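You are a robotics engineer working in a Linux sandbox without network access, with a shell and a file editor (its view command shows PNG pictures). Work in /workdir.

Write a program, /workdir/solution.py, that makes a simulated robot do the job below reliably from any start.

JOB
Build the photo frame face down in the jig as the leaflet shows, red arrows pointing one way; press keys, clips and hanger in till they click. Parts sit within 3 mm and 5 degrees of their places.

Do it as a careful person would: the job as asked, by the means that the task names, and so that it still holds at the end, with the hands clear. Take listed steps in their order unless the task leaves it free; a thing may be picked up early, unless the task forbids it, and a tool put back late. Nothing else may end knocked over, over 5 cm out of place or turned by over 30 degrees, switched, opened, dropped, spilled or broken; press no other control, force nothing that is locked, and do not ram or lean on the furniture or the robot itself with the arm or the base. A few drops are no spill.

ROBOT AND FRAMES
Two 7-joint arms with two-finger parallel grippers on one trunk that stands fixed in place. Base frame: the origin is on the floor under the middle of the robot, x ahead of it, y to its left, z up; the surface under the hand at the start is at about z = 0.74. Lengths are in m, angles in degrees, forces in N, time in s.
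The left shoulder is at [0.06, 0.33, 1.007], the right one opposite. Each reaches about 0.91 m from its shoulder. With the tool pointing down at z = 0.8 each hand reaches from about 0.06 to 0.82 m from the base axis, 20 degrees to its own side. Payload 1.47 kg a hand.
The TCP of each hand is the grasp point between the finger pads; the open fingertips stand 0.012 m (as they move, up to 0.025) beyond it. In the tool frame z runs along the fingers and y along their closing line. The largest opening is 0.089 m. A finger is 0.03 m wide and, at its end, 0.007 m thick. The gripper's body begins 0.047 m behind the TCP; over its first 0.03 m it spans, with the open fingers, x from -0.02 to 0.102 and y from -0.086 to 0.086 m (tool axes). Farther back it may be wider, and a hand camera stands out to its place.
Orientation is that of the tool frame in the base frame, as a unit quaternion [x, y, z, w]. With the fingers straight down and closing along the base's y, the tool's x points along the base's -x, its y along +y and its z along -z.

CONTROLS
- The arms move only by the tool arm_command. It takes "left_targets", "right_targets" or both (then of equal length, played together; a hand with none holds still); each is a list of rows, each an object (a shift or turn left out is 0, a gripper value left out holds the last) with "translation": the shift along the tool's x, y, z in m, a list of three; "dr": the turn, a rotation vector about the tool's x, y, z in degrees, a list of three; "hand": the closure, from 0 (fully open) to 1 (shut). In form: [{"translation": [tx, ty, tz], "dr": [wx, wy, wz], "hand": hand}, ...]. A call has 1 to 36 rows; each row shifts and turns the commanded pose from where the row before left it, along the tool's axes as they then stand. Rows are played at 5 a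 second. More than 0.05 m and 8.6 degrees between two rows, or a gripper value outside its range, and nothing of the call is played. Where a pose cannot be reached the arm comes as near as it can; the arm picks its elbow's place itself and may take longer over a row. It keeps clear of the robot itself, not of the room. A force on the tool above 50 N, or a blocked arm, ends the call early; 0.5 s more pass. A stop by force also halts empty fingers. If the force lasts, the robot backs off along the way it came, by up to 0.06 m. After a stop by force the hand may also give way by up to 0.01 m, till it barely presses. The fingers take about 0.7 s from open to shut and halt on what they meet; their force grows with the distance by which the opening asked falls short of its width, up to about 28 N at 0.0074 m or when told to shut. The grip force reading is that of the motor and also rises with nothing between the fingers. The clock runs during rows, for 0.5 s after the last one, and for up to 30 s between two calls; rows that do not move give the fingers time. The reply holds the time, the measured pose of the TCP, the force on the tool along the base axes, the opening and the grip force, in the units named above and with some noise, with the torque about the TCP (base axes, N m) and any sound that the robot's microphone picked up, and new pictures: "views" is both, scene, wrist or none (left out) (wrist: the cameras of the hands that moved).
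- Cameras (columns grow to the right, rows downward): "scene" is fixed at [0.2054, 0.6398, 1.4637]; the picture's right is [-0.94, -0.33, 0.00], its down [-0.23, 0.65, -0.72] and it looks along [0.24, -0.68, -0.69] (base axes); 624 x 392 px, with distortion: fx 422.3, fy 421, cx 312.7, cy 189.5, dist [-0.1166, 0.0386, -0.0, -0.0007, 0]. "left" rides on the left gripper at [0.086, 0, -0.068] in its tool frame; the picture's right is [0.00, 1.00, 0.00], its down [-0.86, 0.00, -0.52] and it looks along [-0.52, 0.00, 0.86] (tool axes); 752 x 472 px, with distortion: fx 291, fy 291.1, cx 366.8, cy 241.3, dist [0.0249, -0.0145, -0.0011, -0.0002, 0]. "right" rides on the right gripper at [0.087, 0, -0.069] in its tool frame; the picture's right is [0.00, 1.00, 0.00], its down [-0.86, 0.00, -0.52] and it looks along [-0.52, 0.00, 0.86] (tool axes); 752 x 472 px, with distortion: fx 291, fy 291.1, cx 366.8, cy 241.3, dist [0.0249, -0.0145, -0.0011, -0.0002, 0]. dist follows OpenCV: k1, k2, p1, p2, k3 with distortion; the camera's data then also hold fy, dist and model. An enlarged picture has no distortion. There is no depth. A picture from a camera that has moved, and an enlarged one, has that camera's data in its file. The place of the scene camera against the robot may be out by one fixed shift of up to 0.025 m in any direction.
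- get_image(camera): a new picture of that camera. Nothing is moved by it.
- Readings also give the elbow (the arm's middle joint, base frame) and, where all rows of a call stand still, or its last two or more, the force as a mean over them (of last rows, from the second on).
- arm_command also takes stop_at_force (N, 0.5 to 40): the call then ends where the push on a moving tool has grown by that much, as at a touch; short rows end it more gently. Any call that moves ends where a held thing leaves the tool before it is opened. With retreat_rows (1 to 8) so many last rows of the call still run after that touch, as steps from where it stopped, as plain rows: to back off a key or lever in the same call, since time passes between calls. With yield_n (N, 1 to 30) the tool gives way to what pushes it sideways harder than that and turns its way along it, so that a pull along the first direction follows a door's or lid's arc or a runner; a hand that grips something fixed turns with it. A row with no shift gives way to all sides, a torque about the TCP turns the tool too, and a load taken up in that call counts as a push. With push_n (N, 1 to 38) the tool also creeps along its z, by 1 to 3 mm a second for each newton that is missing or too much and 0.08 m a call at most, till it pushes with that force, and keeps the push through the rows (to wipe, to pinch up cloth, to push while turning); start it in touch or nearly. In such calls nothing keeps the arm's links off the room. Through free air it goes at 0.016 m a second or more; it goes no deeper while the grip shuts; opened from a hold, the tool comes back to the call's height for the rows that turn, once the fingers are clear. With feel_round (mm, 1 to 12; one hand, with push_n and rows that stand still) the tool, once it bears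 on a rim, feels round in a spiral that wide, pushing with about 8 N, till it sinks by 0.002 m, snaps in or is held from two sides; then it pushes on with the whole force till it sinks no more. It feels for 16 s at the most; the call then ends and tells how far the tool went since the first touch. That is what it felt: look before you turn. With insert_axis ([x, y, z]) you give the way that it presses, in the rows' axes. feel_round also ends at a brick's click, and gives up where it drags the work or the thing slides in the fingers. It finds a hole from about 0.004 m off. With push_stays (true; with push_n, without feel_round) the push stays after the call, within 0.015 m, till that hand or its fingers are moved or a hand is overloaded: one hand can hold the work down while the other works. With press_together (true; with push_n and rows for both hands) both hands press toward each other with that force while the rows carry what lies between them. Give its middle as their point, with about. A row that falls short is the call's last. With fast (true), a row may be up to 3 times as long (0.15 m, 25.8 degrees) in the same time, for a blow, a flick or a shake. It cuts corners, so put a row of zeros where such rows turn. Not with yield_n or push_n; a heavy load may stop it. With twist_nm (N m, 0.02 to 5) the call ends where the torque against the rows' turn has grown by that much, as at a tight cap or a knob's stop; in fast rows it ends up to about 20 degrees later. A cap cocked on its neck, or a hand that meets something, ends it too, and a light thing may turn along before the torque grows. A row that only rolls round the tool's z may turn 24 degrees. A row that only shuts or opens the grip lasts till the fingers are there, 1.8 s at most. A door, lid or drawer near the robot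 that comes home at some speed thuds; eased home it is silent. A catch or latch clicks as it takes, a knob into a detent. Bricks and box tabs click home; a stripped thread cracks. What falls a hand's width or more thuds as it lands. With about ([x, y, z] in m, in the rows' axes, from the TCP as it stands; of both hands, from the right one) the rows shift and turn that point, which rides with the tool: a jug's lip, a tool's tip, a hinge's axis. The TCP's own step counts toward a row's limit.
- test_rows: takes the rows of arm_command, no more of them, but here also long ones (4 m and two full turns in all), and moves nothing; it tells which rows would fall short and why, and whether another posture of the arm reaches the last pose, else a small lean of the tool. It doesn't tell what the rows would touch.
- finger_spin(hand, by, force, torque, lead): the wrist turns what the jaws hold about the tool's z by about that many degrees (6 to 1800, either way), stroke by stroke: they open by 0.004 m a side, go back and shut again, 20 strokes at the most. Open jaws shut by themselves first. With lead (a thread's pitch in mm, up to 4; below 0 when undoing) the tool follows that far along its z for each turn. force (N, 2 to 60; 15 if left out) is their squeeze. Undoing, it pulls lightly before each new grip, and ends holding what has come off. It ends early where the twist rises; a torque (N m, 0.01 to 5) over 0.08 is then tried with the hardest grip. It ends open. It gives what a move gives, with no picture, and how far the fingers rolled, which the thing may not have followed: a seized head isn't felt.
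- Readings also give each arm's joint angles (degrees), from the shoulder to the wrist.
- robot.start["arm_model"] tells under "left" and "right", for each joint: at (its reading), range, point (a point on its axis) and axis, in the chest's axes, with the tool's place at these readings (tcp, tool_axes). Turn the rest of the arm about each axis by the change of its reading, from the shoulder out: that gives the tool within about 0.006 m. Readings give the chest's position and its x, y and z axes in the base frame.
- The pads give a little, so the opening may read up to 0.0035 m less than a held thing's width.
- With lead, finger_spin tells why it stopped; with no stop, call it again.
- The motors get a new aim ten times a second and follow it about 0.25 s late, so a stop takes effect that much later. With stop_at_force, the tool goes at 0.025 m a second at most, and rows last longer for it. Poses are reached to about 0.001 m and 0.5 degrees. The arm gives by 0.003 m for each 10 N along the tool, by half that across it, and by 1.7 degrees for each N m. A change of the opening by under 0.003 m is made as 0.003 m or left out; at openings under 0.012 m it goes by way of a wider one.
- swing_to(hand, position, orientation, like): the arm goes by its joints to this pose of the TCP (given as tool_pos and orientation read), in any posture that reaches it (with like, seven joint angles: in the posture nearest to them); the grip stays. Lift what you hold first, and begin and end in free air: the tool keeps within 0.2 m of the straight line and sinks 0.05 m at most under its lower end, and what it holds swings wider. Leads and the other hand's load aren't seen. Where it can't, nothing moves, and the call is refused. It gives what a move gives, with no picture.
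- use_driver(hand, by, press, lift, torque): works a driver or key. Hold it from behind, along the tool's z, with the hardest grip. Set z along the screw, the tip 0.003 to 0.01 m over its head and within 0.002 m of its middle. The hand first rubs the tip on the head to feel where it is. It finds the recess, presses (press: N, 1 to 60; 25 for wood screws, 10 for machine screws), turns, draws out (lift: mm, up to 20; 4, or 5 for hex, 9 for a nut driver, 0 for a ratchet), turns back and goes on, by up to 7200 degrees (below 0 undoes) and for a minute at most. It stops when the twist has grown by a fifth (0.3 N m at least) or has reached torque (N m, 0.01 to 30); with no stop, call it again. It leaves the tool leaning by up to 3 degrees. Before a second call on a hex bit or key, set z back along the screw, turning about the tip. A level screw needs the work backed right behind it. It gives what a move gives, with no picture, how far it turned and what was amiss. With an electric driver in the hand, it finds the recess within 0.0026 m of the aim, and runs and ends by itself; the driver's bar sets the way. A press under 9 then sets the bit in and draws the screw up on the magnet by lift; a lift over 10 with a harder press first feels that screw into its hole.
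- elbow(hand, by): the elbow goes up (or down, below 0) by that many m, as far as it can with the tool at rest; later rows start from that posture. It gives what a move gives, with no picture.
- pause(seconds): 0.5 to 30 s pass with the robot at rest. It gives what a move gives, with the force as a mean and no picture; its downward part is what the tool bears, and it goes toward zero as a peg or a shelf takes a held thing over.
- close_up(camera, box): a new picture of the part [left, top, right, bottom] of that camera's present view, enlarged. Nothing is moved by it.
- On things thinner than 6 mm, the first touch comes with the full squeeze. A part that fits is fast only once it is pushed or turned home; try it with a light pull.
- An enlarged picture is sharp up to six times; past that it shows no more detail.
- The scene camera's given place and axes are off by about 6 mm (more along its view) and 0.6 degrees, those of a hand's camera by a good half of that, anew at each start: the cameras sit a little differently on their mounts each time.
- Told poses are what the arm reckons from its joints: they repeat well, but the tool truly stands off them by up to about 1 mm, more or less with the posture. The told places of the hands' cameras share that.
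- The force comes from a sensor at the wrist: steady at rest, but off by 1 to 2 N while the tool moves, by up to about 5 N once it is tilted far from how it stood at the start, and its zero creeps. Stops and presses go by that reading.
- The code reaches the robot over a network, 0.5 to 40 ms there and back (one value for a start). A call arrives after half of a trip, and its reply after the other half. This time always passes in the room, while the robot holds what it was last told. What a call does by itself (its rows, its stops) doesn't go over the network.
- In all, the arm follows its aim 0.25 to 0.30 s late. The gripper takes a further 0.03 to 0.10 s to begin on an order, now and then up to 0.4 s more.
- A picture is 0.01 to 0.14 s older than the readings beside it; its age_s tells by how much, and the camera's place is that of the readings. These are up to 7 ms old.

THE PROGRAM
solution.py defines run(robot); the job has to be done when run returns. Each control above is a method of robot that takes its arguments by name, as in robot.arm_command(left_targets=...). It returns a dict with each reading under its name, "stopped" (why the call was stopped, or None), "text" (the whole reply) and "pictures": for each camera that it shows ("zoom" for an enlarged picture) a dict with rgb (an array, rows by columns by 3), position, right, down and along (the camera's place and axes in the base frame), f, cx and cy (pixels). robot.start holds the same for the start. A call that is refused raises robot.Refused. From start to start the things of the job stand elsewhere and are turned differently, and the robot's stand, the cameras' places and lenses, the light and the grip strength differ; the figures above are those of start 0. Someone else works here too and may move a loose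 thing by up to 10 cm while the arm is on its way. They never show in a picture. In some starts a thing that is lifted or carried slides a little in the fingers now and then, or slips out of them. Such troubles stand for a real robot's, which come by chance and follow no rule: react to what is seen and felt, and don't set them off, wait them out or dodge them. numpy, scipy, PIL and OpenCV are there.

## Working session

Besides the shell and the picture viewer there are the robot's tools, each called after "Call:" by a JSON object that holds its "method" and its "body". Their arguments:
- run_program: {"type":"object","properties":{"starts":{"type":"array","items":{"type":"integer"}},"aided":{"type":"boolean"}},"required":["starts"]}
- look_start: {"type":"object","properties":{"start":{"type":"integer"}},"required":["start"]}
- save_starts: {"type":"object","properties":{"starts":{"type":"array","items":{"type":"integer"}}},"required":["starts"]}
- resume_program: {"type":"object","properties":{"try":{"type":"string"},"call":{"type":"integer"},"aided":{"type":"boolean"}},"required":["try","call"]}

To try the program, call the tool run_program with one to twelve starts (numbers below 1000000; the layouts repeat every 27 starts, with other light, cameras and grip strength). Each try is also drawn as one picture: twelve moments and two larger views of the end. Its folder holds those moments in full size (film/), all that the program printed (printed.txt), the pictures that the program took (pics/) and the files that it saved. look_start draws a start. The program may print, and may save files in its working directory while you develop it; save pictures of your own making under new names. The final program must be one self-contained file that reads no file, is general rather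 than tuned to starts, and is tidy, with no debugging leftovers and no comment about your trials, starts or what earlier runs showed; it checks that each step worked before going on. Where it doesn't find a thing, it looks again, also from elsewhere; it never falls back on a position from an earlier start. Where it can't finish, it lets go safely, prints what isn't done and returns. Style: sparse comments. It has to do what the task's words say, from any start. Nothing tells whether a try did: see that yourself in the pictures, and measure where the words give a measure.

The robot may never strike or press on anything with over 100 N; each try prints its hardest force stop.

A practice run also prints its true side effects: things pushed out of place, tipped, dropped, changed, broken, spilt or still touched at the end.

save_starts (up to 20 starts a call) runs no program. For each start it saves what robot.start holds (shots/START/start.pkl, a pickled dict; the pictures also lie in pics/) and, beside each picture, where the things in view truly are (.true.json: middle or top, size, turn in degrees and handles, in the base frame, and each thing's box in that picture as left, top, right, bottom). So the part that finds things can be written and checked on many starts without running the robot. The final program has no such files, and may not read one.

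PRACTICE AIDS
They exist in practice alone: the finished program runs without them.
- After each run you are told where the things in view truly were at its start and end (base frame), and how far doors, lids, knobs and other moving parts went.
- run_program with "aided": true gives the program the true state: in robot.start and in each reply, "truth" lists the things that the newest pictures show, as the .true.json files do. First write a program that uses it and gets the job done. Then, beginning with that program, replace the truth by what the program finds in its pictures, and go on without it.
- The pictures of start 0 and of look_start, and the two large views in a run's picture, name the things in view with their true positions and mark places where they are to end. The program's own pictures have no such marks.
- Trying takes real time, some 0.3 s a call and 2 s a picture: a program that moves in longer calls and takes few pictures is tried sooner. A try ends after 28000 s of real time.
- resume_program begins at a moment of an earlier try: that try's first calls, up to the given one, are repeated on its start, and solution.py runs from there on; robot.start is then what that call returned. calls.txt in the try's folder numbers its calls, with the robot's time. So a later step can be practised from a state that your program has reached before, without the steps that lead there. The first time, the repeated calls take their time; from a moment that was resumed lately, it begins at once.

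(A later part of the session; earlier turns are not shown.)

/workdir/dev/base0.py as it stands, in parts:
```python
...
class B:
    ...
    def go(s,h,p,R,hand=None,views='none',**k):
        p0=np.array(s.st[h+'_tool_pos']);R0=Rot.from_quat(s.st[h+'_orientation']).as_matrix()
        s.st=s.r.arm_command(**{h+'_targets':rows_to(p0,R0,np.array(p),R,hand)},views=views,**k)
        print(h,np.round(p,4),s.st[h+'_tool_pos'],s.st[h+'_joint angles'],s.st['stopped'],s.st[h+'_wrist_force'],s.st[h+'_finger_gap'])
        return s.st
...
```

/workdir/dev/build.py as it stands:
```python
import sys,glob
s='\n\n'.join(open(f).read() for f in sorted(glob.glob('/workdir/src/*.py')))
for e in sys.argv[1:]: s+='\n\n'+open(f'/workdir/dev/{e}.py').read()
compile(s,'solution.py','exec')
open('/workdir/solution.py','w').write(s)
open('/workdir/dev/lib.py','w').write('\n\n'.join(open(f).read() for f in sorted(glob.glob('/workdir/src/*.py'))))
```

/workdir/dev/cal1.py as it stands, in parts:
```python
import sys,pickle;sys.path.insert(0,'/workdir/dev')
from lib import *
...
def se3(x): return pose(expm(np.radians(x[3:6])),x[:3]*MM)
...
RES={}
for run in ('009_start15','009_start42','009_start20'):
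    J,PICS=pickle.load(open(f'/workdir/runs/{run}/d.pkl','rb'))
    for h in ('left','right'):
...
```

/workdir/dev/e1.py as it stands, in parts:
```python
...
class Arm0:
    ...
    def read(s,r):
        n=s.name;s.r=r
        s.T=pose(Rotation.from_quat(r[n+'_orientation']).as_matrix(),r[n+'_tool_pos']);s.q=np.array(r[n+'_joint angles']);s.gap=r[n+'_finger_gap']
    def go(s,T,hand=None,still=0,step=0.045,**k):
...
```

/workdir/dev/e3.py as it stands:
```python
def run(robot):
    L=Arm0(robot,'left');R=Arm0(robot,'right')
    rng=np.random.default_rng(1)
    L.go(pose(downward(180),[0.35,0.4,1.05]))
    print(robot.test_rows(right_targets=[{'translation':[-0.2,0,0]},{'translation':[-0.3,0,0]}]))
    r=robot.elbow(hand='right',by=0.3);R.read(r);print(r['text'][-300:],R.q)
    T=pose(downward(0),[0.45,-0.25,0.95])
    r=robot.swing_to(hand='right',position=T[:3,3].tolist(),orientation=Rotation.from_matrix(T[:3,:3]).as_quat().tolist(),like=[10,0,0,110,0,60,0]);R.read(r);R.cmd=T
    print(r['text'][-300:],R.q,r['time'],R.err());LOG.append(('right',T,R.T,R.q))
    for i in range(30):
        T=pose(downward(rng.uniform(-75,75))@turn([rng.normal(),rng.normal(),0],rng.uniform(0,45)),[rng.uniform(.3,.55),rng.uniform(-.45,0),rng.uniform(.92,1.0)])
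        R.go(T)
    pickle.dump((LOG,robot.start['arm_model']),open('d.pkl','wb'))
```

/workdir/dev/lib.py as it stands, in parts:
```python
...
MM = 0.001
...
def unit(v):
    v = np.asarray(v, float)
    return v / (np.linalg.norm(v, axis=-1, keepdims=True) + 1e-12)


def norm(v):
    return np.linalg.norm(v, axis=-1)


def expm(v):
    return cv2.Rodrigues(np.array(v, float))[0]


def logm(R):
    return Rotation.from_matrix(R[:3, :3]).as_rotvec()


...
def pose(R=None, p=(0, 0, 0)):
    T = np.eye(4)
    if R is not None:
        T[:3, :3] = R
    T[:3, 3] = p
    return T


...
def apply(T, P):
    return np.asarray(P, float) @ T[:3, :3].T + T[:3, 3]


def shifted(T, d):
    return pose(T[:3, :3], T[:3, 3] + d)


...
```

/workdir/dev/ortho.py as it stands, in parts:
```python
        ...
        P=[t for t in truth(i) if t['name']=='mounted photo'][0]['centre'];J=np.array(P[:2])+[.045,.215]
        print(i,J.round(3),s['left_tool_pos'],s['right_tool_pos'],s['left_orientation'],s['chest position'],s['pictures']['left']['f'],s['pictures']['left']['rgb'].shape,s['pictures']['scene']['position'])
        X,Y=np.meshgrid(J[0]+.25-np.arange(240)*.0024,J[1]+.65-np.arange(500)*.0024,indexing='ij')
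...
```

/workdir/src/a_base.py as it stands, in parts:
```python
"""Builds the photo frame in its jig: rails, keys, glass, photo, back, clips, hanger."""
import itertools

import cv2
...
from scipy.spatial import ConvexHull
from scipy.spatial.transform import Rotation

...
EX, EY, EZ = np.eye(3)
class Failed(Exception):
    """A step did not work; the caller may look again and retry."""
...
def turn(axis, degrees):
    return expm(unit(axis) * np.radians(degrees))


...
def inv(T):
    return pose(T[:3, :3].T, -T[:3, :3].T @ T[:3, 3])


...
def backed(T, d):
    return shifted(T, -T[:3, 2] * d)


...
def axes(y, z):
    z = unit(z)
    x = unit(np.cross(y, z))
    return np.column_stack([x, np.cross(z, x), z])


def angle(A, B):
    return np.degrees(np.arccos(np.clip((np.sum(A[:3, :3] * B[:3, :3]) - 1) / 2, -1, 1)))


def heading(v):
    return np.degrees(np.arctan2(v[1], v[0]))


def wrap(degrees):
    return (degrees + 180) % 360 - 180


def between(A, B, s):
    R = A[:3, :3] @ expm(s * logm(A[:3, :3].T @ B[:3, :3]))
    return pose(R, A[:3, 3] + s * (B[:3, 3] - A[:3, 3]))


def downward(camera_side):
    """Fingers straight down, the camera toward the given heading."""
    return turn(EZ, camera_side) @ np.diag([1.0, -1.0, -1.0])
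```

View /tmp/m.png

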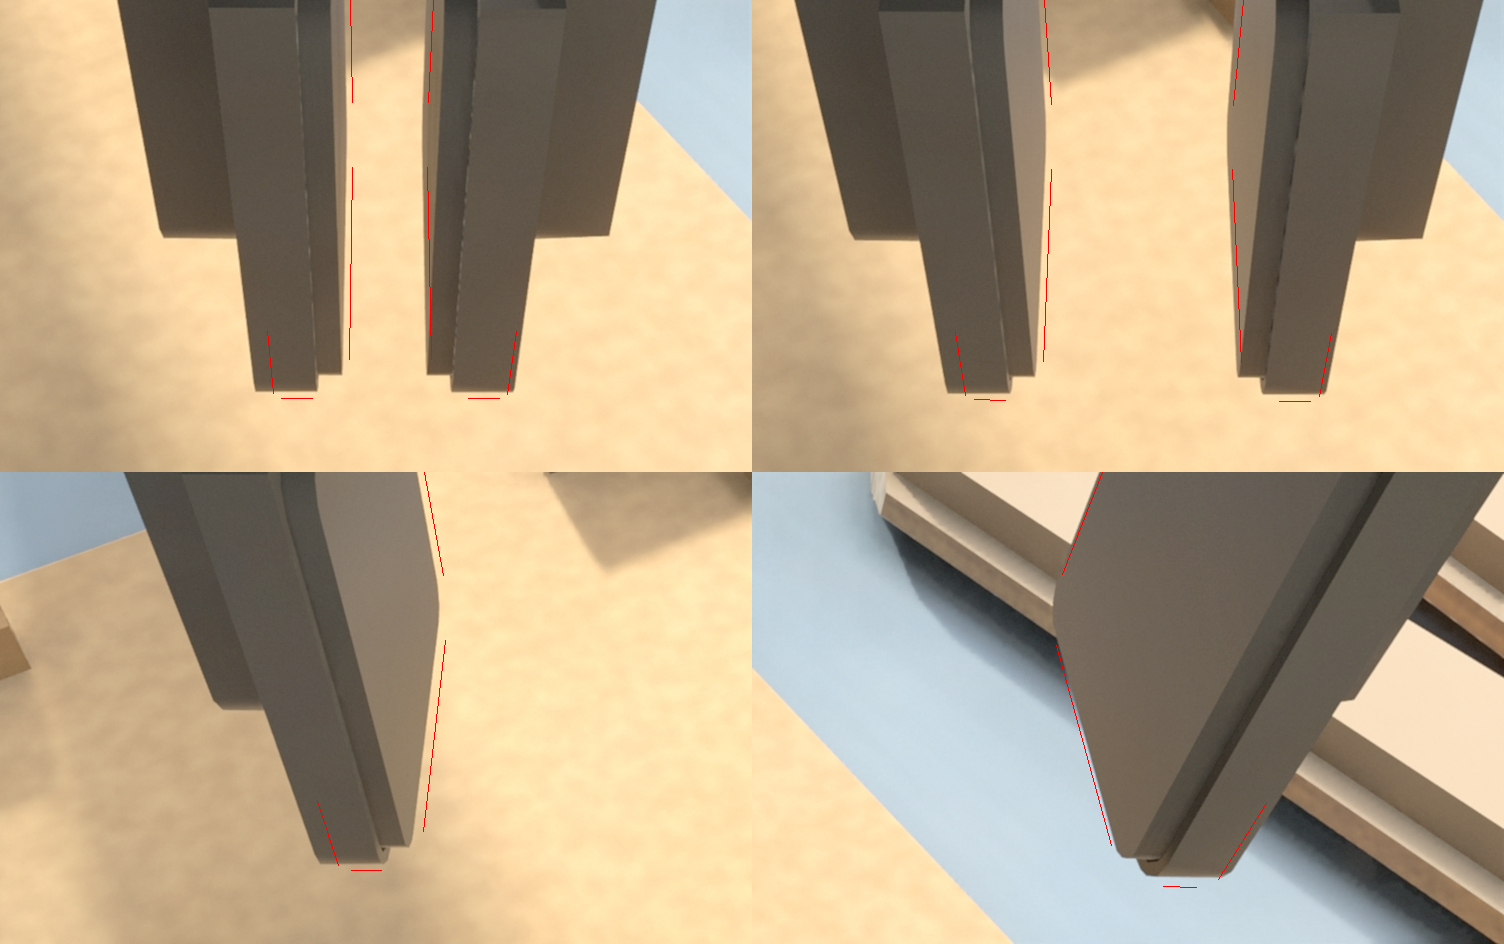

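```bash
cd /workdir; cat > src/b_vision.py <<'E'
# ---------------------------------------------------------------- pictures and model fitting

def camera_pose(pic):
    U, _, V = np.linalg.svd(np.column_stack([pic["right"], pic["down"], pic["along"]]))
    return pose(U @ V, pic["position"])


def sample(image, uv):
    flat = np.asarray(uv, np.float32).reshape(-1, 2)
    if not len(flat):
        return np.zeros(np.shape(uv)[:-1] + image.shape[2:], image.dtype)
    grid = np.resize(flat, (-(-len(flat) // 512), 512, 2))
    out = cv2.remap(image, grid, None, cv2.INTER_LINEAR, borderMode=cv2.BORDER_REPLICATE)
    return out.reshape((-1,) + image.shape[2:])[:len(flat)].reshape(np.shape(uv)[:-1] + image.shape[2:])


def disc(radius):
    return cv2.getStructuringElement(cv2.MORPH_ELLIPSE, (2 * int(radius) + 1,) * 2)


class View:
    """An undistorted picture, its camera's pose, and the pixels that the robot hides."""

    def __init__(self, pic, C, tool=None, gap=None):
        self.f, self.c = pic["f"], np.array([pic["cx"], pic["cy"]])
        self.rgb = np.ascontiguousarray(pic["rgb"])
        if pic.get("dist") is not None:
            K = np.array([[self.f, 0, self.c[0]], [0, pic.get("fy", self.f), self.c[1]], [0, 0, 1]])
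            plain = K.copy()
            plain[1, 1] = self.f
            maps = cv2.initUndistortRectifyMap(K, np.array(pic["dist"], float), None, plain,
                                               self.rgb.shape[1::-1], cv2.CV_32FC1)
            self.rgb = cv2.remap(self.rgb, *maps, cv2.INTER_CUBIC, borderMode=cv2.BORDER_REPLICATE)
        self.C, self.tool, self.gap = C, tool, gap
        self.hidden = np.ones(self.rgb.shape[:2], np.uint8)
        self.hidden[5:-5, 5:-5] = 0
        self._smooth = None

    @property
    def eye(self):
        return self.C[:3, 3]

    @property
    def smooth(self):
        if self._smooth is None:
            self._smooth = cv2.GaussianBlur(self.rgb.astype(np.float32), (0, 0), 0.9)
        return self._smooth

    def local(self, P):
        return (np.asarray(P, float) - self.eye) @ self.C[:3, :3]

    def project(self, P):
        d = self.local(P)
        return d[..., :2] / np.maximum(d[..., 2:], 0.005) * self.f + self.c

    def ray(self, uv):
        d = (np.asarray(uv, float) - self.c) / self.f
        return unit(np.concatenate([d, np.ones_like(d[..., :1])], -1) @ self.C[:3, :3].T)

    def on_level(self, uv, z):
        d = self.ray(uv)
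        return self.eye + d * (z - self.eye[2]) / np.minimum(d[..., 2:], -1e-3)

    def pixels_per_mm(self, P):
        return self.f * MM / max(self.local(P)[2], 0.02)

    def shows(self, uv):
        return sample(self.hidden, np.round(np.clip(uv, -10, 2000))) == 0

    def mask(self, pieces):
        out = np.zeros(self.rgb.shape[:2], np.uint8)
        for P in pieces:
            if self.local(P)[:, 2].max() > 0.01:
                hull = cv2.convexHull(np.clip(self.project(P), -2e4, 2e4).astype(np.float32))
                cv2.fillConvexPoly(out, np.round(hull * 8).astype(np.int32), 1, shift=3)
        return out

    def hide(self, pieces, grow=3):
        self.hidden |= cv2.dilate(self.mask(pieces), disc(grow))
        return self


def along_segments(view, T, A, B, spacing):
    """Points on the model's segments A-B, with the picture's normals to their right."""
    a, b = view.project(apply(T, A)), view.project(apply(T, B))
    length = np.minimum(norm(b - a), 3000) + 1e-9
    ends = np.cumsum(length)
    at = np.arange(spacing / 2, ends[-1], spacing) if len(ends) else np.zeros(0)
    k = np.searchsorted(ends, at)
    s = (1 - (ends[k] - at) / length[k])[:, None]
    d = unit(b - a)[k]
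    return A[k] + s * (B[k] - A[k]), np.column_stack([d[:, 1], -d[:, 0]])


class Wire:
    """Straight edges that show as a change of colour."""
    shade = None

    def __init__(self, segments):
        self.segments = np.asarray(segments, float)

    def outline(self, view, T, spacing=5):
        return along_segments(view, T, self.segments[:, 0], self.segments[:, 1], spacing)


class Solid:
    """A union of convex pieces, known by its silhouette."""

    def __init__(self, pieces, shade=None):
        hulls = [ConvexHull(P) for P in pieces]
        self.pieces = [h.points[h.vertices] for h in hulls]
        self.planes = [np.unique(h.equations.round(7), axis=0) for h in hulls]
        self.points = np.vstack(self.pieces)
        self.shade = shade

    def placed(self, T):
        return [apply(T, P) for P in self.pieces]

    def outline(self, view, T, spacing=5):
        rims = []
        for P in self.pieces:
            uv = view.project(apply(T, P))
            k = cv2.convexHull(uv.astype(np.float32), returnPoints=False)[:, 0]
            rims.append((P[k], uv[k]))
        X, n = along_segments(view, T, np.vstack([P for P, _ in rims]),
                              np.vstack([np.roll(P, -1, 0) for P, _ in rims]), spacing)
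        beyond = view.project(apply(T, X)) + 1.5 * n
        free = np.ones(len(X), bool)
        for _, uv in rims:
            d = np.roll(uv, -1, 0) - uv
            normals = np.column_stack([d[:, 1], -d[:, 0]])
            free &= (beyond @ normals.T - np.sum(uv * normals, 1)).max(1) > 0
        return X[free], n[free]


def ring(points):
    points = np.asarray(points, float)
    return np.stack([points, np.roll(points, -1, 0)], 1)


def prism(outline, low, high):
    """All in mm."""
    return np.array([[x, y, z] for x, y in outline for z in (low, high)]) * MM


def block(x, y, z):
    return prism(itertools.product(x, y), *z)


def ramp(v, low, high):
    return np.clip((v - low) / (high - low), 0, 1)


def brassiness(rgb):
    r, g, b = np.moveaxis(np.asarray(rgb, np.float32) + 4, -1, 0)
    return ramp((g - b) / g, 0.35, 0.55) * ramp(g / r, 0.69, 0.76) * ramp(r / g, 0.93, 1.03)


def find_edges(view, uv, n, reach, shade):
    """Offset along each normal of the likeliest edge, and how distinct it is (0 to 1)."""
    steps = np.arange(-int(np.ceil(reach)) - 3, int(np.ceil(reach)) + 4)
    line = uv[:, None] + steps[None, :, None] * n[:, None]
    side = np.column_stack([-n[:, 1], n[:, 0]])[:, None]
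    colour = sum(sample(view.smooth, line + k * side) for k in (-1.5, 0, 1.5)) / 3
    slope = norm(colour[:, 2:] - colour[:, :-2])
    inner, outer = colour[:, :-6], colour[:, 6:]
    before, mid, after = slope[:, 1:-3], slope[:, 2:-2], slope[:, 3:-1]
    contrast = (mid - 2.5) / (norm(colour[:, 3:-3]) + 40)
    if shade == "dark":
        contrast = contrast * (0.25 + 0.75 * ramp(outer.max(2) / (inner.max(2) + 1), 0.85, 1.05))
        contrast = contrast * (1 - 0.8 * ramp(np.ptp(inner, axis=2), 22, 50))
    elif shade == "brass":
        contrast = contrast * (1 - 0.7 * brassiness(outer)) * (0.4 + 0.6 * brassiness(inner))
    strength = np.clip(contrast, 0, None) / (np.abs(contrast) + 0.04) * ((mid >= before) & (mid >= after))
    k = np.argmax(strength * (1 - 0.35 * (steps[3:-3] / (reach + 1)) ** 2), 1)
    i = np.arange(len(k))
    bend = np.minimum(before[i, k] - 2 * mid[i, k] + after[i, k], -1e-6)
    return steps[3:-3][k] + np.clip((before[i, k] - after[i, k]) / (2 * bend), -0.5, 0.5), strength[i, k]


def visible_outline(model, view, T, spacing=5):
    X, n = model.outline(view, T, spacing)
    P = apply(T, X)
    uv = view.project(P)
    seen = view.shows(uv)
    return P[seen], uv[seen], n[seen]


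def support(model, views, T, within=1.5):
    """Share of the model's outline that lies on edges of the pictures."""
    hits = []
    for view, pose_in_view in zip(views, T if isinstance(T, list) else [T] * len(views)):
        _, uv, n = visible_outline(model, view, pose_in_view)
        if len(uv):
            offset, strength = find_edges(view, uv, n, within + 1, model.shade)
            hits.append(ramp(strength, 0.1, 0.45) * (1 - ramp(np.abs(offset), within, within + 1.5)))
    return sum(h.sum() for h in hits) / max(sum(len(h) for h in hits), 20)


def fit(model, views, T, sigma, reaches=(8, 5, 3, 2, 2), frame=None, slack=0.2, within=1.5):
    """Move the pose T until the model lies on the pictures' edges; gives pose and support.

    sigma tells how far T may be off: mm along, then degrees about the axes of frame.
    slack is how far (mm) each picture's camera may be off against the others.
    """
    start, T = T, T.copy()
    F = np.eye(3) if frame is None else frame[:3, :3]
    loose = slack if len(views) > 1 else 1e-4
    prior = 1 / np.r_[np.array(sigma[:3]) * MM, np.radians(sigma[3:]), [loose * MM] * (2 * len(views))] ** 2
    shifts = np.zeros((len(views), 2))
    for reach in reaches:
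        off = np.r_[(T[:3, 3] - start[:3, 3]) @ F, logm(T[:3, :3] @ start[:3, :3].T) @ F, shifts.ravel()]
        rows, offsets, weights = [], [], []
        for k, view in enumerate(views):
            P, uv, n = visible_outline(model, view, shifted(T, view.C[:3, :2] @ shifts[k]))
            if not len(P):
                continue
            offset, strength = find_edges(view, uv, n, reach, model.shade)
            d = view.local(P)
            g = np.column_stack([n, -np.sum(n * d[:, :2], 1) / d[:, 2]]) * view.f / d[:, 2:]
            J = np.zeros((len(P), len(prior)))
            J[:, 6 + 2 * k:8 + 2 * k] = g[:, :2]
            g = g @ view.C[:3, :3].T
            J[:, :3], J[:, 3:6] = g @ F, np.cross(P - T[:3, 3], g) @ F
            rows.append(J)
            offsets.append(offset)
            weights.append(strength ** 2)
        if not rows:
            return start, 0.0
        J, r, strength = np.vstack(rows), np.concatenate(offsets), np.concatenate(weights)
        x = np.zeros(len(prior))
        for scale in (reach, reach / 2, reach / 3, reach / 4):
            w = strength / (1 + ((r - J @ x) / max(scale, 0.7)) ** 2) ** 1.5 / max(1, reach / 3)
            x = np.linalg.solve((J.T * w) @ J + np.diag(prior), J.T @ (w * r) - prior * off)
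        T = pose(expm(F @ x[3:6]) @ T[:3, :3], T[:3, 3] + F @ x[:3])
        shifts += x[6:].reshape(-1, 2)
    return T, support(model, views, [shifted(T, v.C[:3, :2] @ s) for v, s in zip(views, shifts)], within)
E
python3 dev/build.py; cat > dev/cal2.py <<'E'
import sys;sys.path.insert(0,'/workdir/dev')
from cal1 import *
def tip(g): return .012+np.sqrt(.055**2-(g/2-.009)**2)-.042039
MOUNT=pose(np.array([[0,-.856,-.517],[1,0,0],[0,-.517,.856]])/[1,np.hypot(.856,.517),np.hypot(.856,.517)],[.0867,0,-.069])
def edges(m): return np.array([[[-10,m[0],m[1]],[10,m[0],m[1]]],[[m[2],m[3],-18],[m[2],m[3],-5]],[[m[4],m[5],-9],[m[4],m[5],-4]],[[m[6],3,m[7]],[m[6],6,m[7]]]])*MM
m0=np.array([0,-.5,-15,0,16,7,15,-.5])
def segs(m,g): return np.vstack([(edges(m)+[0,g/2,tip(g)])*[1,s,1] for s in (-1,1)])
S=[]
for run in ('009_start15','009_start42','009_start20'):
    J,PICS=pickle.load(open(f'/workdir/runs/{run}/d.pkl','rb'))
    for h in ('left','right'):
        if (run,h)==('009_start15','right'): continue
        V=[View(p['pic'],MOUNT@RES[run,h],gap=p['gap']) for p in PICS if p['arm']==h and p['tag']=='finger']
        S.append((run,h,V))
x=np.r_[m0,np.zeros(6*len(S))]
t=np.linspace(0,1,12)[None,:,None]
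def pts(x,k,v):
    s=apply(se3(x[8+6*k:14+6*k]),segs(x[:8],v.gap));uv=v.project(s[:,:1]+t*(s[:,1:]-s[:,:1]));d=unit(uv[:,-1]-uv[:,0])
    return uv.reshape(-1,2),np.repeat(np.c_[d[:,1],-d[:,0]],12,0)
for reach in (16,8,4,3):
    O=[]
    for k,(run,h,V) in enumerate(S):
        for v in V:
            uv,n=pts(x,k,v);o,st=find_edges(v,uv,n,reach,None);O.append((k,v,uv+o[:,None]*n,n,v.shows(uv)&(st>.6)))
    f=lambda x:np.concatenate([np.sum((pts(x,k,v)[0]-o)*n,1)[ok] for k,v,o,n,ok in O]+[x[8:]*1.0,(x[:8]-m0)*.1])
    s=least_squares(f,x,loss='soft_l1',f_scale=.5);x=s.x;print(np.median(abs(s.fun)),s.fun.std())
print(x[:8]);print(x[8:].reshape(-1,6))
for k,v,o,n,ok in O[:8]: 
    r=np.where(ok,np.sum((pts(x,k,v)[0]-o)*n,1),np.nan).reshape(8,12);print(v.gap,np.array([np.nanmean(a) if np.isfinite(a).any() else np.nan for a in r]))
E
python3 dev/cal2.py
```

```text
0.35820796816295497 0.9863264584387258
0.33579813955650584 0.8929250072814253
0.33604929418147533 0.8902943564167234
0.33851246321988115 0.8875920891578328
[ -0.03  -0.9  -14.44  -0.04  16.15   6.93  16.15  -2.18]
[[-0.05 -0.03  0.43  0.   -0.34  0.03]
 [-0.02 -0.03  0.3   0.06 -0.33  0.06]
 [ 0.08  0.03 -0.23 -0.02 -0.11  0.07]
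 [-0.01 -0.09 -0.17 -0.02 -0.25  0.05]
 [ 0.02 -0.14 -0.26 -0.13 -0.3   0.01]]
0.0889 [-0.41 -0.52 -0.   -0.14   nan   nan   nan   nan]
0.0889 [ nan  nan  nan  nan 0.51 0.14 0.47 0.27]
0.0449 [-0.71 -0.69 -0.3  -0.14   nan   nan   nan   nan]
0.0449 [ nan  nan  nan  nan 0.46 0.54 0.68 0.19]
0.016 [-0.19 -0.22  0.05 -0.17 -0.08  0.05 -0.15  0.16]
0.0055 [-2.99 -3.43 -2.82  0.07  2.49  2.6   2.54 -0.05]
0.0889 [1.6  0.96 1.58 0.95  nan  nan  nan  nan]
0.0889 [  nan   nan   nan   nan -1.69 -1.06 -0.99 -0.66]
```

```bash
cd /workdir
cat > /tmp/t.py <<'E'
import sys,pickle;sys.path.insert(0,'/workdir/dev')
from lib import *
def tip(g): return .012+np.sqrt(.055**2-(g/2-.009)**2)-.042039
def grip(gap):
    g,t=gap/2/MM,tip(gap)/MM
    f=[block((-16,16),(g,g+7),(t-41,t)),block((-9,9),(g,g+14),(t-48,t-14)),block((-14,14),(g+3,g+19),(t-55,t-38)),block((-9,9),(g+5,g+33),(t-68,t-52)),block((-12,12),(15,max(58,g+40)),(-90,min(t-60,-52)))]
    return f+[P*[1,-1,1] for P in f]+[block((-37,37),(-51,51),(-150,-66)),block((-60,-35),(-18,18),(-120,-82)),block((72,112),(-17,17),(-98,-59))]
ims=[]
for n in ('g0_0.0','g90_0.0','g90_1.0'):
    st,z=pickle.load(open(f'/workdir/runs/006_start27/{n}.pkl','rb'))
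    c=st['pictures']['right'];v=View(c,camera_pose(c));T=pose(Rotation.from_quat(st['left_orientation']).as_matrix(),st['left_tool_pos'])
    a,b=np.meshgrid(np.arange(-260,260)*.0005,np.arange(-400,80)*.0005)
    P=np.dstack([a,0*a,b]) if n=='g0_0.0' else np.dstack([0*a,a,b])
    im=sample(v.rgb,v.project(apply(T,P))).copy()
    for B in grip(st['left_finger_gap']):
        k=0 if n=='g0_0.0' else 1
        cv2.rectangle(im,(int(B[:,k].min()*2000+260),int(B[:,2].min()*2000+400)),(int(B[:,k].max()*2000+260),int(B[:,2].max()*2000+400)),(255,0,0),1)
    ims.append(im)
cv2.imwrite('/tmp/m.png',np.hstack(ims)[...,::-1])
E
python3 /tmp/t.py
```

```text
(no output)
```

View /tmp/m.png

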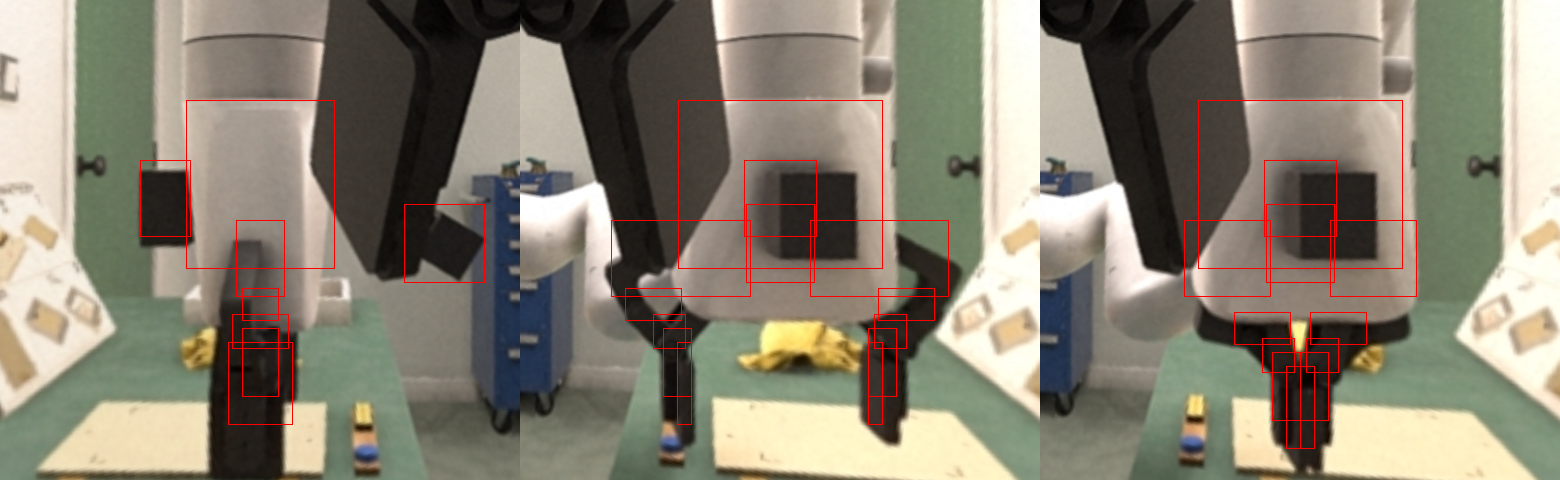

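```bash
cd /workdir; cat > src/c_arm.py <<'E'
# ---------------------------------------------------------------- gripper and obstacles

OPEN = 0.0889
HALF_FINGER = 0.015
CAMERA_AXES = axes((-0.856, 0, -0.517), (-0.517, 0, 0.856))
CAMERA_PLACE = {"left": (0.0867, 0, -0.0695), "right": (0.0867, 0, -0.0687)}


def fingertip(gap):
    """How far the fingertips stand beyond the TCP; the fingers swing on 55 mm links."""
    return np.sqrt(0.055 ** 2 - (gap / 2 - 0.009) ** 2) - 0.0302


def closure(gap):
    return float(np.clip(1 - gap / OPEN, 0, 1))


def finger_blocks(gap):
    g, t = gap / 2 / MM, fingertip(gap) / MM
    one = [block((-16, 16), (g, g + 7), (t - 41, t)),
           block((-9, 9), (g, g + 14), (t - 48, t - 12)),
           block((-14, 14), (g + 3, g + 19), (t - 55, t - 38)),
           block((-9, 9), (g + 5, g + 33), (t - 68, t - 52)),
           block((-10, 10), (15, max(57, g + 42)), (-90, t - 56))]
    return [P * [1, side, 1] for P in one for side in (1, -1)]


def hand_blocks(gap):
    return finger_blocks(gap) + [block((-37, 37), (-52, 52), (-150, -47)),
                                 block((-61, -35), (-20, 20), (-120, -80)),
                                 block((72, 114), (-17, 17), (-100, -58)),
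                                 block((35, 90), (-10, 10), (-150, -85))]


def skin(P, step):
    """Points on the faces of an upright block."""
    low, high = P.min(0), P.max(0)
    grid = np.stack(np.meshgrid(*[np.linspace(a, b, int(np.ceil((b - a) / step)) + 1)
                                  for a, b in zip(low, high)]), -1).reshape(-1, 3)
    return grid[(np.isclose(grid, low) | np.isclose(grid, high)).any(1)]


@functools.lru_cache(maxsize=200)
def _hand_skin(gap, fine):
    blocks = hand_blocks(gap)
    points = [skin(P, 0.011 if fine else 0.025) for P in blocks]
    if fine:
        tips = np.vstack([skin(P, 0.0025) for P in blocks[:2]])
        points.append(tips[tips[:, 2] > fingertip(gap) - 0.016])
    return np.vstack(points)


def hand_skin(gap, fine=False):
    return _hand_skin(round(float(gap), 3), fine)


class Boxes:
    """Named obstacles."""

    def __init__(self):
        self.named = {}
        self._all = None

    def put(self, name, T, pieces):
        self.named[name] = [(T @ pose(None, (P.min(0) + P.max(0)) / 2), np.ptp(P, axis=0) / 2) for P in pieces]
        self._all = None
        return self

    def drop(self, name):
        self.named.pop(name, None)
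        self._all = None

    def without(self, *names):
        rest = Boxes()
        rest.named = {k: v for k, v in self.named.items() if k not in names}
        return rest

    def corners(self):
        signs = np.array(list(itertools.product((-1, 1), repeat=3)))
        return [apply(T, signs * half) for boxes in self.named.values() for T, half in boxes]

    def distance(self, P, horizon=0.1):
        """Signed distance of each point to the nearest box, at most horizon."""
        if not self.named:
            return np.full(len(P), horizon)
        if self._all is None:
            boxes = [b for group in self.named.values() for b in group]
            T, half = np.array([b[0] for b in boxes]), np.array([b[1] for b in boxes])
            self._all = T[:, :3, :3], T[:, :3, 3], half, np.einsum("nij,nj->ni", np.abs(T[:, :3, :3]), half)
        R, centre, half, extent = self._all
        near = ((centre - extent < P.max(0) + horizon) & (centre + extent > P.min(0) - horizon)).all(1)
        if not near.any():
            return np.full(len(P), horizon)
        d = np.abs((P[None] - centre[near, None]) @ R[near]) - half[near, None]
        return np.minimum((norm(np.maximum(d, 0)) + np.minimum(d.max(2), 0)).min(0), horizon)


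class FingerEdges:
    """Edges of the hand's own fingers, by which its camera's true mount is found."""
    shade = "dark"
    ONE = np.array([[[10, 0, -0.85], [-10, 0, -0.95]], [[-14.5, 0, -5], [-14.45, 0, -18]],
                    [[16.1, 6.95, -9], [16.1, 6.95, -4]], [[16.1, 6, -2.1], [16.1, 3, -2.1]]]) * MM

    def outline(self, view, T, spacing=5):
        one = self.ONE + [0, view.gap / 2, fingertip(view.gap) + 0.00016]
        both = np.vstack([one, one[:, ::-1] * [1, -1, 1]])
        X, n = along_segments(view, T, both[:, 0], both[:, 1], spacing / 2)
        inside = X * [0, 1, 0] + [0, 0, 0.008] + np.sign(X * EY) * 0.0035 * np.where(X[:, :1] > 0.0155, -1, 1)
        inside[X[:, 0] > 0.0155, 0] = 0.016
        inside[:, 2] = fingertip(view.gap) - 0.012
        away = view.project(apply(T, X)) - view.project(apply(T, inside))
        return X, n * np.sign(np.sum(away * n, 1))[:, None]


# ---------------------------------------------------------------- one arm

def subdivide(path, step, degrees):
    out = []
    for A, B in zip(path, path[1:]):
        n = int(max(1, np.ceil(max(norm(A[:3, 3] - B[:3, 3]) / step, angle(A, B) / degrees) - 1e-6)))
        out += [between(A, B, (i + 1) / n) for i in range(n)]
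    return out


def sweep(A, B, extra_roll=0):
    """Poses from A to B that lean by the shortest way and roll about the tool's z."""
    pivot = np.cross(A[:3, 2], B[:3, 2])
    lean = unit(pivot) * np.arctan2(norm(pivot), A[:3, 2] @ B[:3, 2])
    rest = (expm(lean) @ A[:3, :3]).T @ B[:3, :3]
    roll = heading(rest[:, 0])
    roll -= extra_roll * np.sign(roll)
    n = int(np.ceil(max(abs(roll), np.degrees(norm(lean)), 1) / 30))
    return [pose(expm(s * lean) @ A[:3, :3] @ turn(EZ, s * roll), A[:3, 3] + s * (B[:3, 3] - A[:3, 3]))
            for s in np.linspace(0, 1, n + 1)]


class Arm:
    RADII = np.array([0.06] * 3 + [0.06] * 6 + [0.052, 0.048, 0.044, 0.044])

    def __init__(self, robot, name, room):
        self.robot, self.name, self.room = robot, name, room
        self.side = 1 if name == "left" else -1
        self.other = None
        start = robot.start
        model = start["arm_model"][name]
        chest = pose(axes(*np.array(start["chest axes"])[1:]), start["chest position"])
        self.joint_axes = unit(model["axis"]) @ chest[:3, :3].T
        self.joint_points = apply(chest, model["point"])
        self.model_q = np.array(model["at"], float)
        self.model_T = chest @ pose(axes(*np.array(model["tool_axes"])[1:]), model["tcp"])
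        self.low, self.high = np.array(model["range"], float).T
        self.shoulder = self.joint_points[0]
        self.mount = pose(CAMERA_AXES, CAMERA_PLACE[name])
        self.true_mount = self.mount
        self.lens = start["pictures"][name]
        self.load = None
        self.read(start)
        self.aim = self.T

    def read(self, reply):
        def value(key):
            return np.array(reply[f"{self.name}_{key}"], float)
        self.T = pose(Rotation.from_quat(value("orientation")).as_matrix(), value("tool_pos"))
        self.q, self.force, self.torque = value("joint angles"), value("wrist_force"), value("wrist_torque")
        self.gap = float(value("finger_gap"))

    # ---- kinematics

    def chain(self, q):
        """Tool pose, Jacobian and joint points at the joint angles q."""
        R, p = np.eye(3), np.zeros(3)
        A, P = np.empty((7, 3)), np.empty((7, 3))
        for i, a in enumerate(np.radians(q - self.model_q)):
            A[i], P[i] = R @ self.joint_axes[i], R @ self.joint_points[i] + p
            R = R @ expm(self.joint_axes[i] * a)
            p = P[i] - R @ self.joint_points[i]
        T = pose(R, p) @ self.model_T
        return T, np.vstack([np.cross(A, T[:3, 3] - P).T, A.T]), P

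    def converge(self, q, goal, rounds, tidy=False):
        """Least-motion steps to the goal, as the arm takes them; tidy also brings the elbow up."""
        for i in range(rounds + 1):
            T, J, _ = self.chain(q)
            e = np.r_[goal[:3, 3] - T[:3, 3], cv2.Rodrigues(goal[:3, :3] @ T[:3, :3].T)[0][:, 0]]
            pulling = tidy and i < rounds - 6
            if norm(e[:3]) < 4e-4 and norm(e[3:]) < 3e-3 and not pulling:
                return q
            gain = J.T @ np.linalg.inv(J @ J.T + 1e-4 * np.eye(6))
            dq = np.degrees(gain @ e)
            if pulling:
                wish = np.clip(q, self.low + 25, self.high - 25) - q
                wish[2] -= 0.5 * q[2]
                dq += 0.5 * (wish - gain @ (J @ wish))
            q = q + dq * min(1, 25 / (np.abs(dq).max() + 1e-9))
            if tidy:
                q[6] = wrap(q[6])
        return None

    def margin(self, q):
        return min((q - self.low).min(), (self.high - q).min())

    def strain(self, q):
        """How awkward a posture is: near the joints' ends, stretched out, or with a low elbow."""
        _, J, P = self.chain(q)
        out = unit(P[4] - P[0])
        bend, top = [unit(v - out * (v @ out)) for v in (P[3] - P[0], EZ)]
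        return (ramp(-self.margin(q), -30, 0) ** 2 + ramp(norm(P[4] - P[0]), 0.6, 0.65) ** 2
                + ramp(-np.linalg.svd(J, compute_uv=False)[-1], -0.06, 0) ** 2 + 1.5 * (1 - bend @ top))

    def sound(self, q):
        return q is not None and self.margin(q) > 2 and q[3] > 36

    def balls(self, q):
        """Centres of the balls (RADII) that cover the arm's links."""
        T, _, P = self.chain(q)
        return np.vstack([np.linspace(P[0], P[3], 4)[:3], np.linspace(P[3], P[4], 7)[:6], P[4], P[6],
                          apply(T, [[0, 0, -0.245], [0, 0, -0.2]])])

    def postures(self, T):
        """Sound joint angles for the pose T, the least awkward first."""
        wrist = backed(T, 0.247)[:3, 3] - self.shoulder
        if norm(wrist) > 0.725:
            return []
        found = []
        for roll, pitch in ((0, 60), (70, 70), (-70, 70)):
            seed = np.array([-self.side * heading(wrist), 10, 0, 100, roll, pitch, 0])
            twist = heading((self.chain(seed)[0][:3, :3].T @ T[:3, :3])[:, 0])
            seed[6] = -self.side * twist
            q = self.converge(seed, T, 24, tidy=True)
            if self.sound(q) and all(np.abs(q - known).max() > 20 for known in found) and self.clear_of_base(q, T):
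                found.append(q)
            if found and T[2, 2] < -0.9:
                break
        return sorted(found, key=self.strain)

    def clear_of_base(self, q, T):
        balls = self.balls(q)
        column = self.shoulder - np.outer([0.07, 0.14, 0.21], EZ)
        fixed = np.vstack([column, column * [1, -1, 1], balls[:3]])
        points = apply(T, hand_skin(0.04))
        return cdist(points, fixed).min() > 0.085 and cdist(balls[9:], fixed).min() > 0.125

    def clear(self, q, T, gap, spacing):
        """Do hand, load and links keep their distance from the room and the other arm?"""
        points = apply(T, hand_skin(gap) if self.load is None else np.vstack([hand_skin(gap), self.load]))
        balls, other = self.balls(q), self.other
        if self.room.distance(points, 0.03).min() < spacing or not self.clear_of_base(q, T):
            return False
        if (self.room.distance(balls[3:]) - self.RADII[3:]).min() < 0.005:
            return False
        theirs = other.balls(other.q)
        their_hand = Boxes().put("hand", other.T, hand_blocks(other.gap))
        return ((cdist(balls, theirs) - self.RADII - self.RADII[:, None]).min() > 0.015
                and (cdist(points, theirs) - self.RADII).min() > 0.015
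                and (their_hand.distance(balls) - self.RADII).min() > 0.015
                and their_hand.distance(points, 0.03).min() > spacing)

    def rehearse(self, q, path, gap=None, spacing=0.008):
        """Joint angles after the path, or None; with a gap, also looks for collisions."""
        for T in subdivide(path, 0.025, 10):
            q = self.converge(q, T, 5)
            if not self.sound(q) or (gap is not None and not self.clear(q, T, gap, spacing)):
                return None
        return q

    def posture_for(self, path):
        """A posture at the path's first pose from which the arm can follow all of it."""
        return next((q for q in self.postures(path[0]) if self.rehearse(q, path) is not None), None)

    # ---- motion

    def play(self, poses, gaps=None, **options):
        rows = []
        for i, T in enumerate(poses):
            step = inv(poses[i - 1] if i else self.aim) @ T
            rows.append({"translation": step[:3, 3].tolist(), "dr": np.degrees(logm(step)).tolist()})
            if gaps is not None:
                rows[-1]["hand"] = closure(gaps[i])
        reply = self.robot.arm_command(**{self.name + "_targets": rows}, **options)
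        self.read(reply)
        self.other.read(reply)
        self.aim = poses[-1]
        if reply["stopped"] or "push_n" in options or norm(self.T[:3, 3] - self.aim[:3, 3]) > 0.004:
            self.aim = pose(self.aim[:3, :3], self.T[:3, 3])
        if angle(self.T, self.aim) > 1.2:
            self.aim = pose(self.T[:3, :3], self.aim[:3, 3])
        return reply

    def follow(self, path, gap=None, step=0.03, degrees=7.5, still=0):
        poses = subdivide([self.aim] + list(path), step, degrees)
        poses = [between(self.aim, poses[0], 0.4)] + poses[:-1] + [between(([self.aim] + poses)[-2], poses[-1], 0.7)]
        poses += [path[-1]] * (1 + still)
        for i in range(0, len(poses), 36):
            part = poses[i:i + 36]
            reply = self.play(part, None if gap is None else [gap] * len(part))
            if reply["stopped"]:
                raise Failed(f"{self.name} arm stopped: {reply['stopped']}")
            if norm(self.T[:3, 3] - part[-1][:3, 3]) > 0.012:
                raise Failed(f"{self.name} arm fell short")

    def settle(self, T, tolerance=0.0004, tries=4):
        """Take out what the joints' friction leaves between the tool and the pose T."""
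        for i in range(tries):
            miss = T[:3, 3] - self.T[:3, 3]
            if norm(miss) < tolerance and angle(T, self.T) < 0.35:
                return
            R = self.aim[:3, :3] if angle(T, self.T) < 0.35 else T[:3, :3] @ self.T[:3, :3].T @ self.aim[:3, :3]
            self.play([pose(R, self.aim[:3, 3] + miss * (1 if norm(miss) > 0.0015 else 0.6))])

    def set_gap(self, gap, rows=2):
        self.play([self.aim] * rows, [gap] * rows)

    def rest(self, seconds=0.5):
        self.read(self.robot.pause(seconds=seconds))

    def touch(self, way, force, step=0.001):
        """Go along the vector way until the push has grown by force; tells whether it has."""
        poses = subdivide([self.aim, shifted(self.aim, way)], max(step, norm(way) / 36), 8)
        return bool(self.play(poses, stop_at_force=force)["stopped"])

    def routes(self, A, B):
        top = max(A[2, 3], B[2, 3])
        for extra_roll in (0, 360):
            yield sweep(A, B, extra_roll)
        for lift, inward in ((0.0, 0), (0.05, 0), (0.06, 0.08), (0.14, 0), (0.14, 0.12)):
            ends = [shifted(T, [-inward * (T[0, 3] > 0.42), 0, top + lift - T[2, 3]]) for T in (A, B)]
            for extra_roll in (0, 360):
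                yield [A] + sweep(*ends, extra_roll) + [B]

    def travel(self, T, then=(), gap=None, step=0.04):
        """Go through free air to T, arriving in a posture from which the poses in then can follow."""
        onward = [T] + list(then)
        best = self.posture_for(onward)
        if best is None:
            raise Failed(f"{self.name} arm cannot reach {T[:3, 3].round(3)}")
        wide = max(self.gap, gap or 0)
        points = hand_skin(wide) if self.load is None else np.vstack([hand_skin(wide), self.load])
        at_ends = min(self.room.distance(apply(E, points), 0.03).min() for E in (self.aim, T))
        spacing = min(0.015, at_ends - 0.002)
        fallback = None
        for route in self.routes(self.aim, T):
            q = self.rehearse(self.q, route)
            if q is None or self.rehearse(q, onward) is None or self.rehearse(self.q, route, wide, spacing) is None:
                continue
            if self.strain(q) < self.strain(best) + (0.3 if self.load is None else 0.8):
                return self.follow(route[1:], gap, step)
            fallback = fallback or route
        if self.swing(T, best, wide, spacing):
            return self.follow([T], gap, step)
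        if fallback is None:
            raise Failed(f"{self.name} arm finds no way to {T[:3, 3].round(3)}")
        self.follow(fallback[1:], gap, step)

    def swing(self, T, goal, gap, spacing):
        """Change posture high above the bench and end above T."""
        for level, inward in ((0.88, 0), (0.95, 0), (0.95, 0.1), (1.05, 0.05), (1.12, 0.15)):
            A, B = [shifted(E, [-inward * (E[0, 3] > 0.42), 0, max(0, level - E[2, 3])]) for E in (self.aim, T)]
            qa, qb = self.rehearse(self.q, [self.aim, A], gap, spacing), self.rehearse(goal, [T, B], gap, spacing)
            if qa is None or qb is None:
                continue
            if all(self.clear(q, self.chain(q)[0], gap, 0.025) for q in np.linspace(qa, qb, 24)):
                self.follow([A])
                try:
                    reply = self.robot.swing_to(hand=self.name, position=B[:3, 3].tolist(), like=qb.tolist(),
                                                orientation=Rotation.from_matrix(B[:3, :3]).as_quat().tolist())
                except self.robot.Refused:
                    continue
                self.read(reply)
                self.aim = B if norm(self.T[:3, 3] - B[:3, 3]) < 0.003 else self.T
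                if reply["stopped"]:
                    raise Failed(f"{self.name} arm stopped: {reply['stopped']}")
                return True
        return False

    # ---- its camera

    def view_of(self, pic):
        tool = camera_pose(pic) @ inv(self.mount)
        return View(pic, tool @ self.true_mount, tool, self.gap)

    def hide_robot(self, view, grow=3):
        view.hide([apply(view.tool, P) for P in finger_blocks(self.gap)], grow)
        return view.hide([apply(self.other.T, P) for P in hand_blocks(self.other.gap)], grow + view.f / 200)

    def look(self):
        return self.hide_robot(self.view_of(self.robot.get_image(camera=self.name)["pictures"][self.name]))

    def zoom(self, P, span, bare=False):
        """An enlarged picture, at least span metres high, round the point P."""
        d = apply(inv(self.T @ self.true_mount), P)
        size = np.array(self.lens["rgb"].shape[1::-1])
        times = np.clip(size[1] * d[2] ** 2 / (self.lens["f"] * span * norm(d)), 1.05, 6)
        half = size / times / 2
        middle = np.clip(d[:2] / d[2] * self.lens["f"] + [self.lens["cx"], self.lens["cy"]], half, size - half)
        box = [int(round(v)) for v in (*(middle - half), *(middle + half))]
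        view = self.view_of(self.robot.close_up(camera=self.name, box=box)["pictures"]["zoom"])
        return view if bare else self.hide_robot(view)

    def eye_pose(self, P, sight, distance, camera_side, slant=20):
        """Tool pose whose camera sees P along sight, the fingers slant degrees off that line."""
        sight = unit(sight)
        R = axes(np.cross(sight, turn(EZ, camera_side)[:, 0]), sight) @ turn(EY, slant)
        return pose(R, P - sight * distance - R @ self.true_mount[:3, 3])

    def calibrate(self):
        """Find how the camera truly sits on the hand, from the open fingers in its picture."""
        views = []
        for side in (1, -1):
            tip = apply(self.T, [0.002, side * (self.gap / 2 + 0.002), fingertip(self.gap) - 0.004])
            view = self.zoom(tip, 0.038, bare=True)
            view.C = self.mount
            views.append(view)
        edges, best = FingerEdges(), (None, 0)
        for shift in sorted(itertools.product((0, -3, 3, -6, 6), repeat=3), key=norm):
            T, _ = fit(edges, views, pose(None, np.array(shift) * MM), (5, 5, 5, 0.2, 0.2, 0.2), (30, 20, 12), slack=1e-3)
            found = fit(edges, views, T, (2, 2, 2, 0.4, 0.4, 0.4), (8, 4, 2, 2), slack=1e-3, within=1)
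            best = max(best, found, key=lambda f: f[1])
            if best[1] > 0.85:
                break
        if best[1] < 0.6:
            raise Failed(f"the {self.name} camera does not see its fingers")
        self.true_mount = inv(best[0]) @ self.mount
        return best[1]
E
python3 - <<'E'
p='/workdir/src/a_base.py';s=open(p).read()
s=s.replace("import itertools\n","import functools\nimport itertools\n").replace("from scipy.spatial.transform","from scipy.spatial.distance import cdist\nfrom scipy.spatial.transform")
open(p,'w').write(s)
E
cat > dev/e5.py <<'E'
import pickle,time
np.set_printoptions(precision=2,suppress=True,linewidth=200)
def setup(robot):
    room=Boxes();L=Arm(robot,'left',room);R=Arm(robot,'right',room);L.other=R;R.other=L
    J=np.array([t for t in robot.start['truth'] if t['name']=='mounted photo'][0]['centre'])+[.045,.215,-.026]
    room.put('t',pose(None,J),[block((-900,900),(-1500,1500),(-100,27)),block((190,500),(-250,250),(0,100)),block((230,500),(-250,250),(0,300))])
    park=lambda A:A.travel(pose(downward(-A.side*120),[0.33,A.side*0.45,1.0]))
    park(R)
    for A in (L,R):
        A.travel(pose(downward(-A.side*165),J+[-.03,0,.06]));A.rest()
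        t=time.time();print(A.name,A.calibrate(),(inv(A.mount)@A.true_mount)[:3,3]*1000,np.degrees(logm(inv(A.mount)@A.true_mount)),time.time()-t)
        if A is L: park(A)
    return L,R,J,park
DATA=[]
def shoot(A,P,span,tag,dirs=((0,0),),dist=.15):
    for az,el in dirs:
        s=turn(EZ,az)@turn(EY,-el)@-EZ
        c=[A.eye_pose(P,s,d,cs,sl) for d in (dist,dist+.05) for sl in (20,0,35) for cs in (az+180,az+120,az-120,az+60,az-60,az)]
        for T in c:
            q=A.postures(T)
            if q and A.clear(q[0],T,OPEN,.012):
                try: A.travel(T)
                except Failed as e: print(tag,e);continue
                A.rest();v=A.zoom(P,span);v._smooth=None;DATA.append(dict(tag=tag,P=P,arm=A.name,T=A.T,**v.__dict__));break
        else: print('no view',tag,az,el)
E
cat > dev/e6.py <<'E'
def run(robot):
    L,R,J,park=setup(robot)
    try:
        D3=((0,0),(0,35),(90,35))
        for s in ((1,1),(1,-1),(-1,-1),(-1,1)): shoot(R,J+[s[0]*.11,s[1]*.08,.012],.075,'jig',D3,.17)
        shoot(R,J+[-.14,-.21,.01],.13,'holder',D3,.2)
        shoot(R,J+[-.14,-.37,.01],.07,'holder2',D3)
        shoot(R,J+[.085,-.215,.02],.13,'glass',D3,.2)
        shoot(R,J+[-.045,-.215,.02],.13,'photo',((0,0),(0,55),(90,50)),.22)
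        shoot(R,J+[.025,-.37,.02],.17,'back',((0,0),(0,60),(90,65)),.22)
        for t in robot.start['truth']:
            if t['name']=='toothed brass hanger': shoot(R,np.array(t['centre']),.045,'hanger',((0,0),(0,45),(90,45),(-90,45),(45,55)))
        shoot(R,np.array([.258,-.059,.745]),.035,'clip',((0,0),(0,45),(90,45),(-90,45),(45,60),(135,45)))
        park(R)
        shoot(L,np.array([.343,.262,.755]),.035,'key',((0,0),(0,45),(-90,45)))
        shoot(L,np.array([.455,.205,.765]),.04,'railmid',((0,0),(90,45),(-90,45)))
        shoot(L,np.array([.395,.205,.762]),.06,'railend',((0,0),(45,50),(-45,40)))
        shoot(L,np.array([.515,.205,.762]),.06,'railend',((0,0),(90,40)))
    finally: pickle.dump((J,DATA),open('d.pkl','wb'))
E
python3 dev/build.py e5 e6
```

```text
(no output)
```

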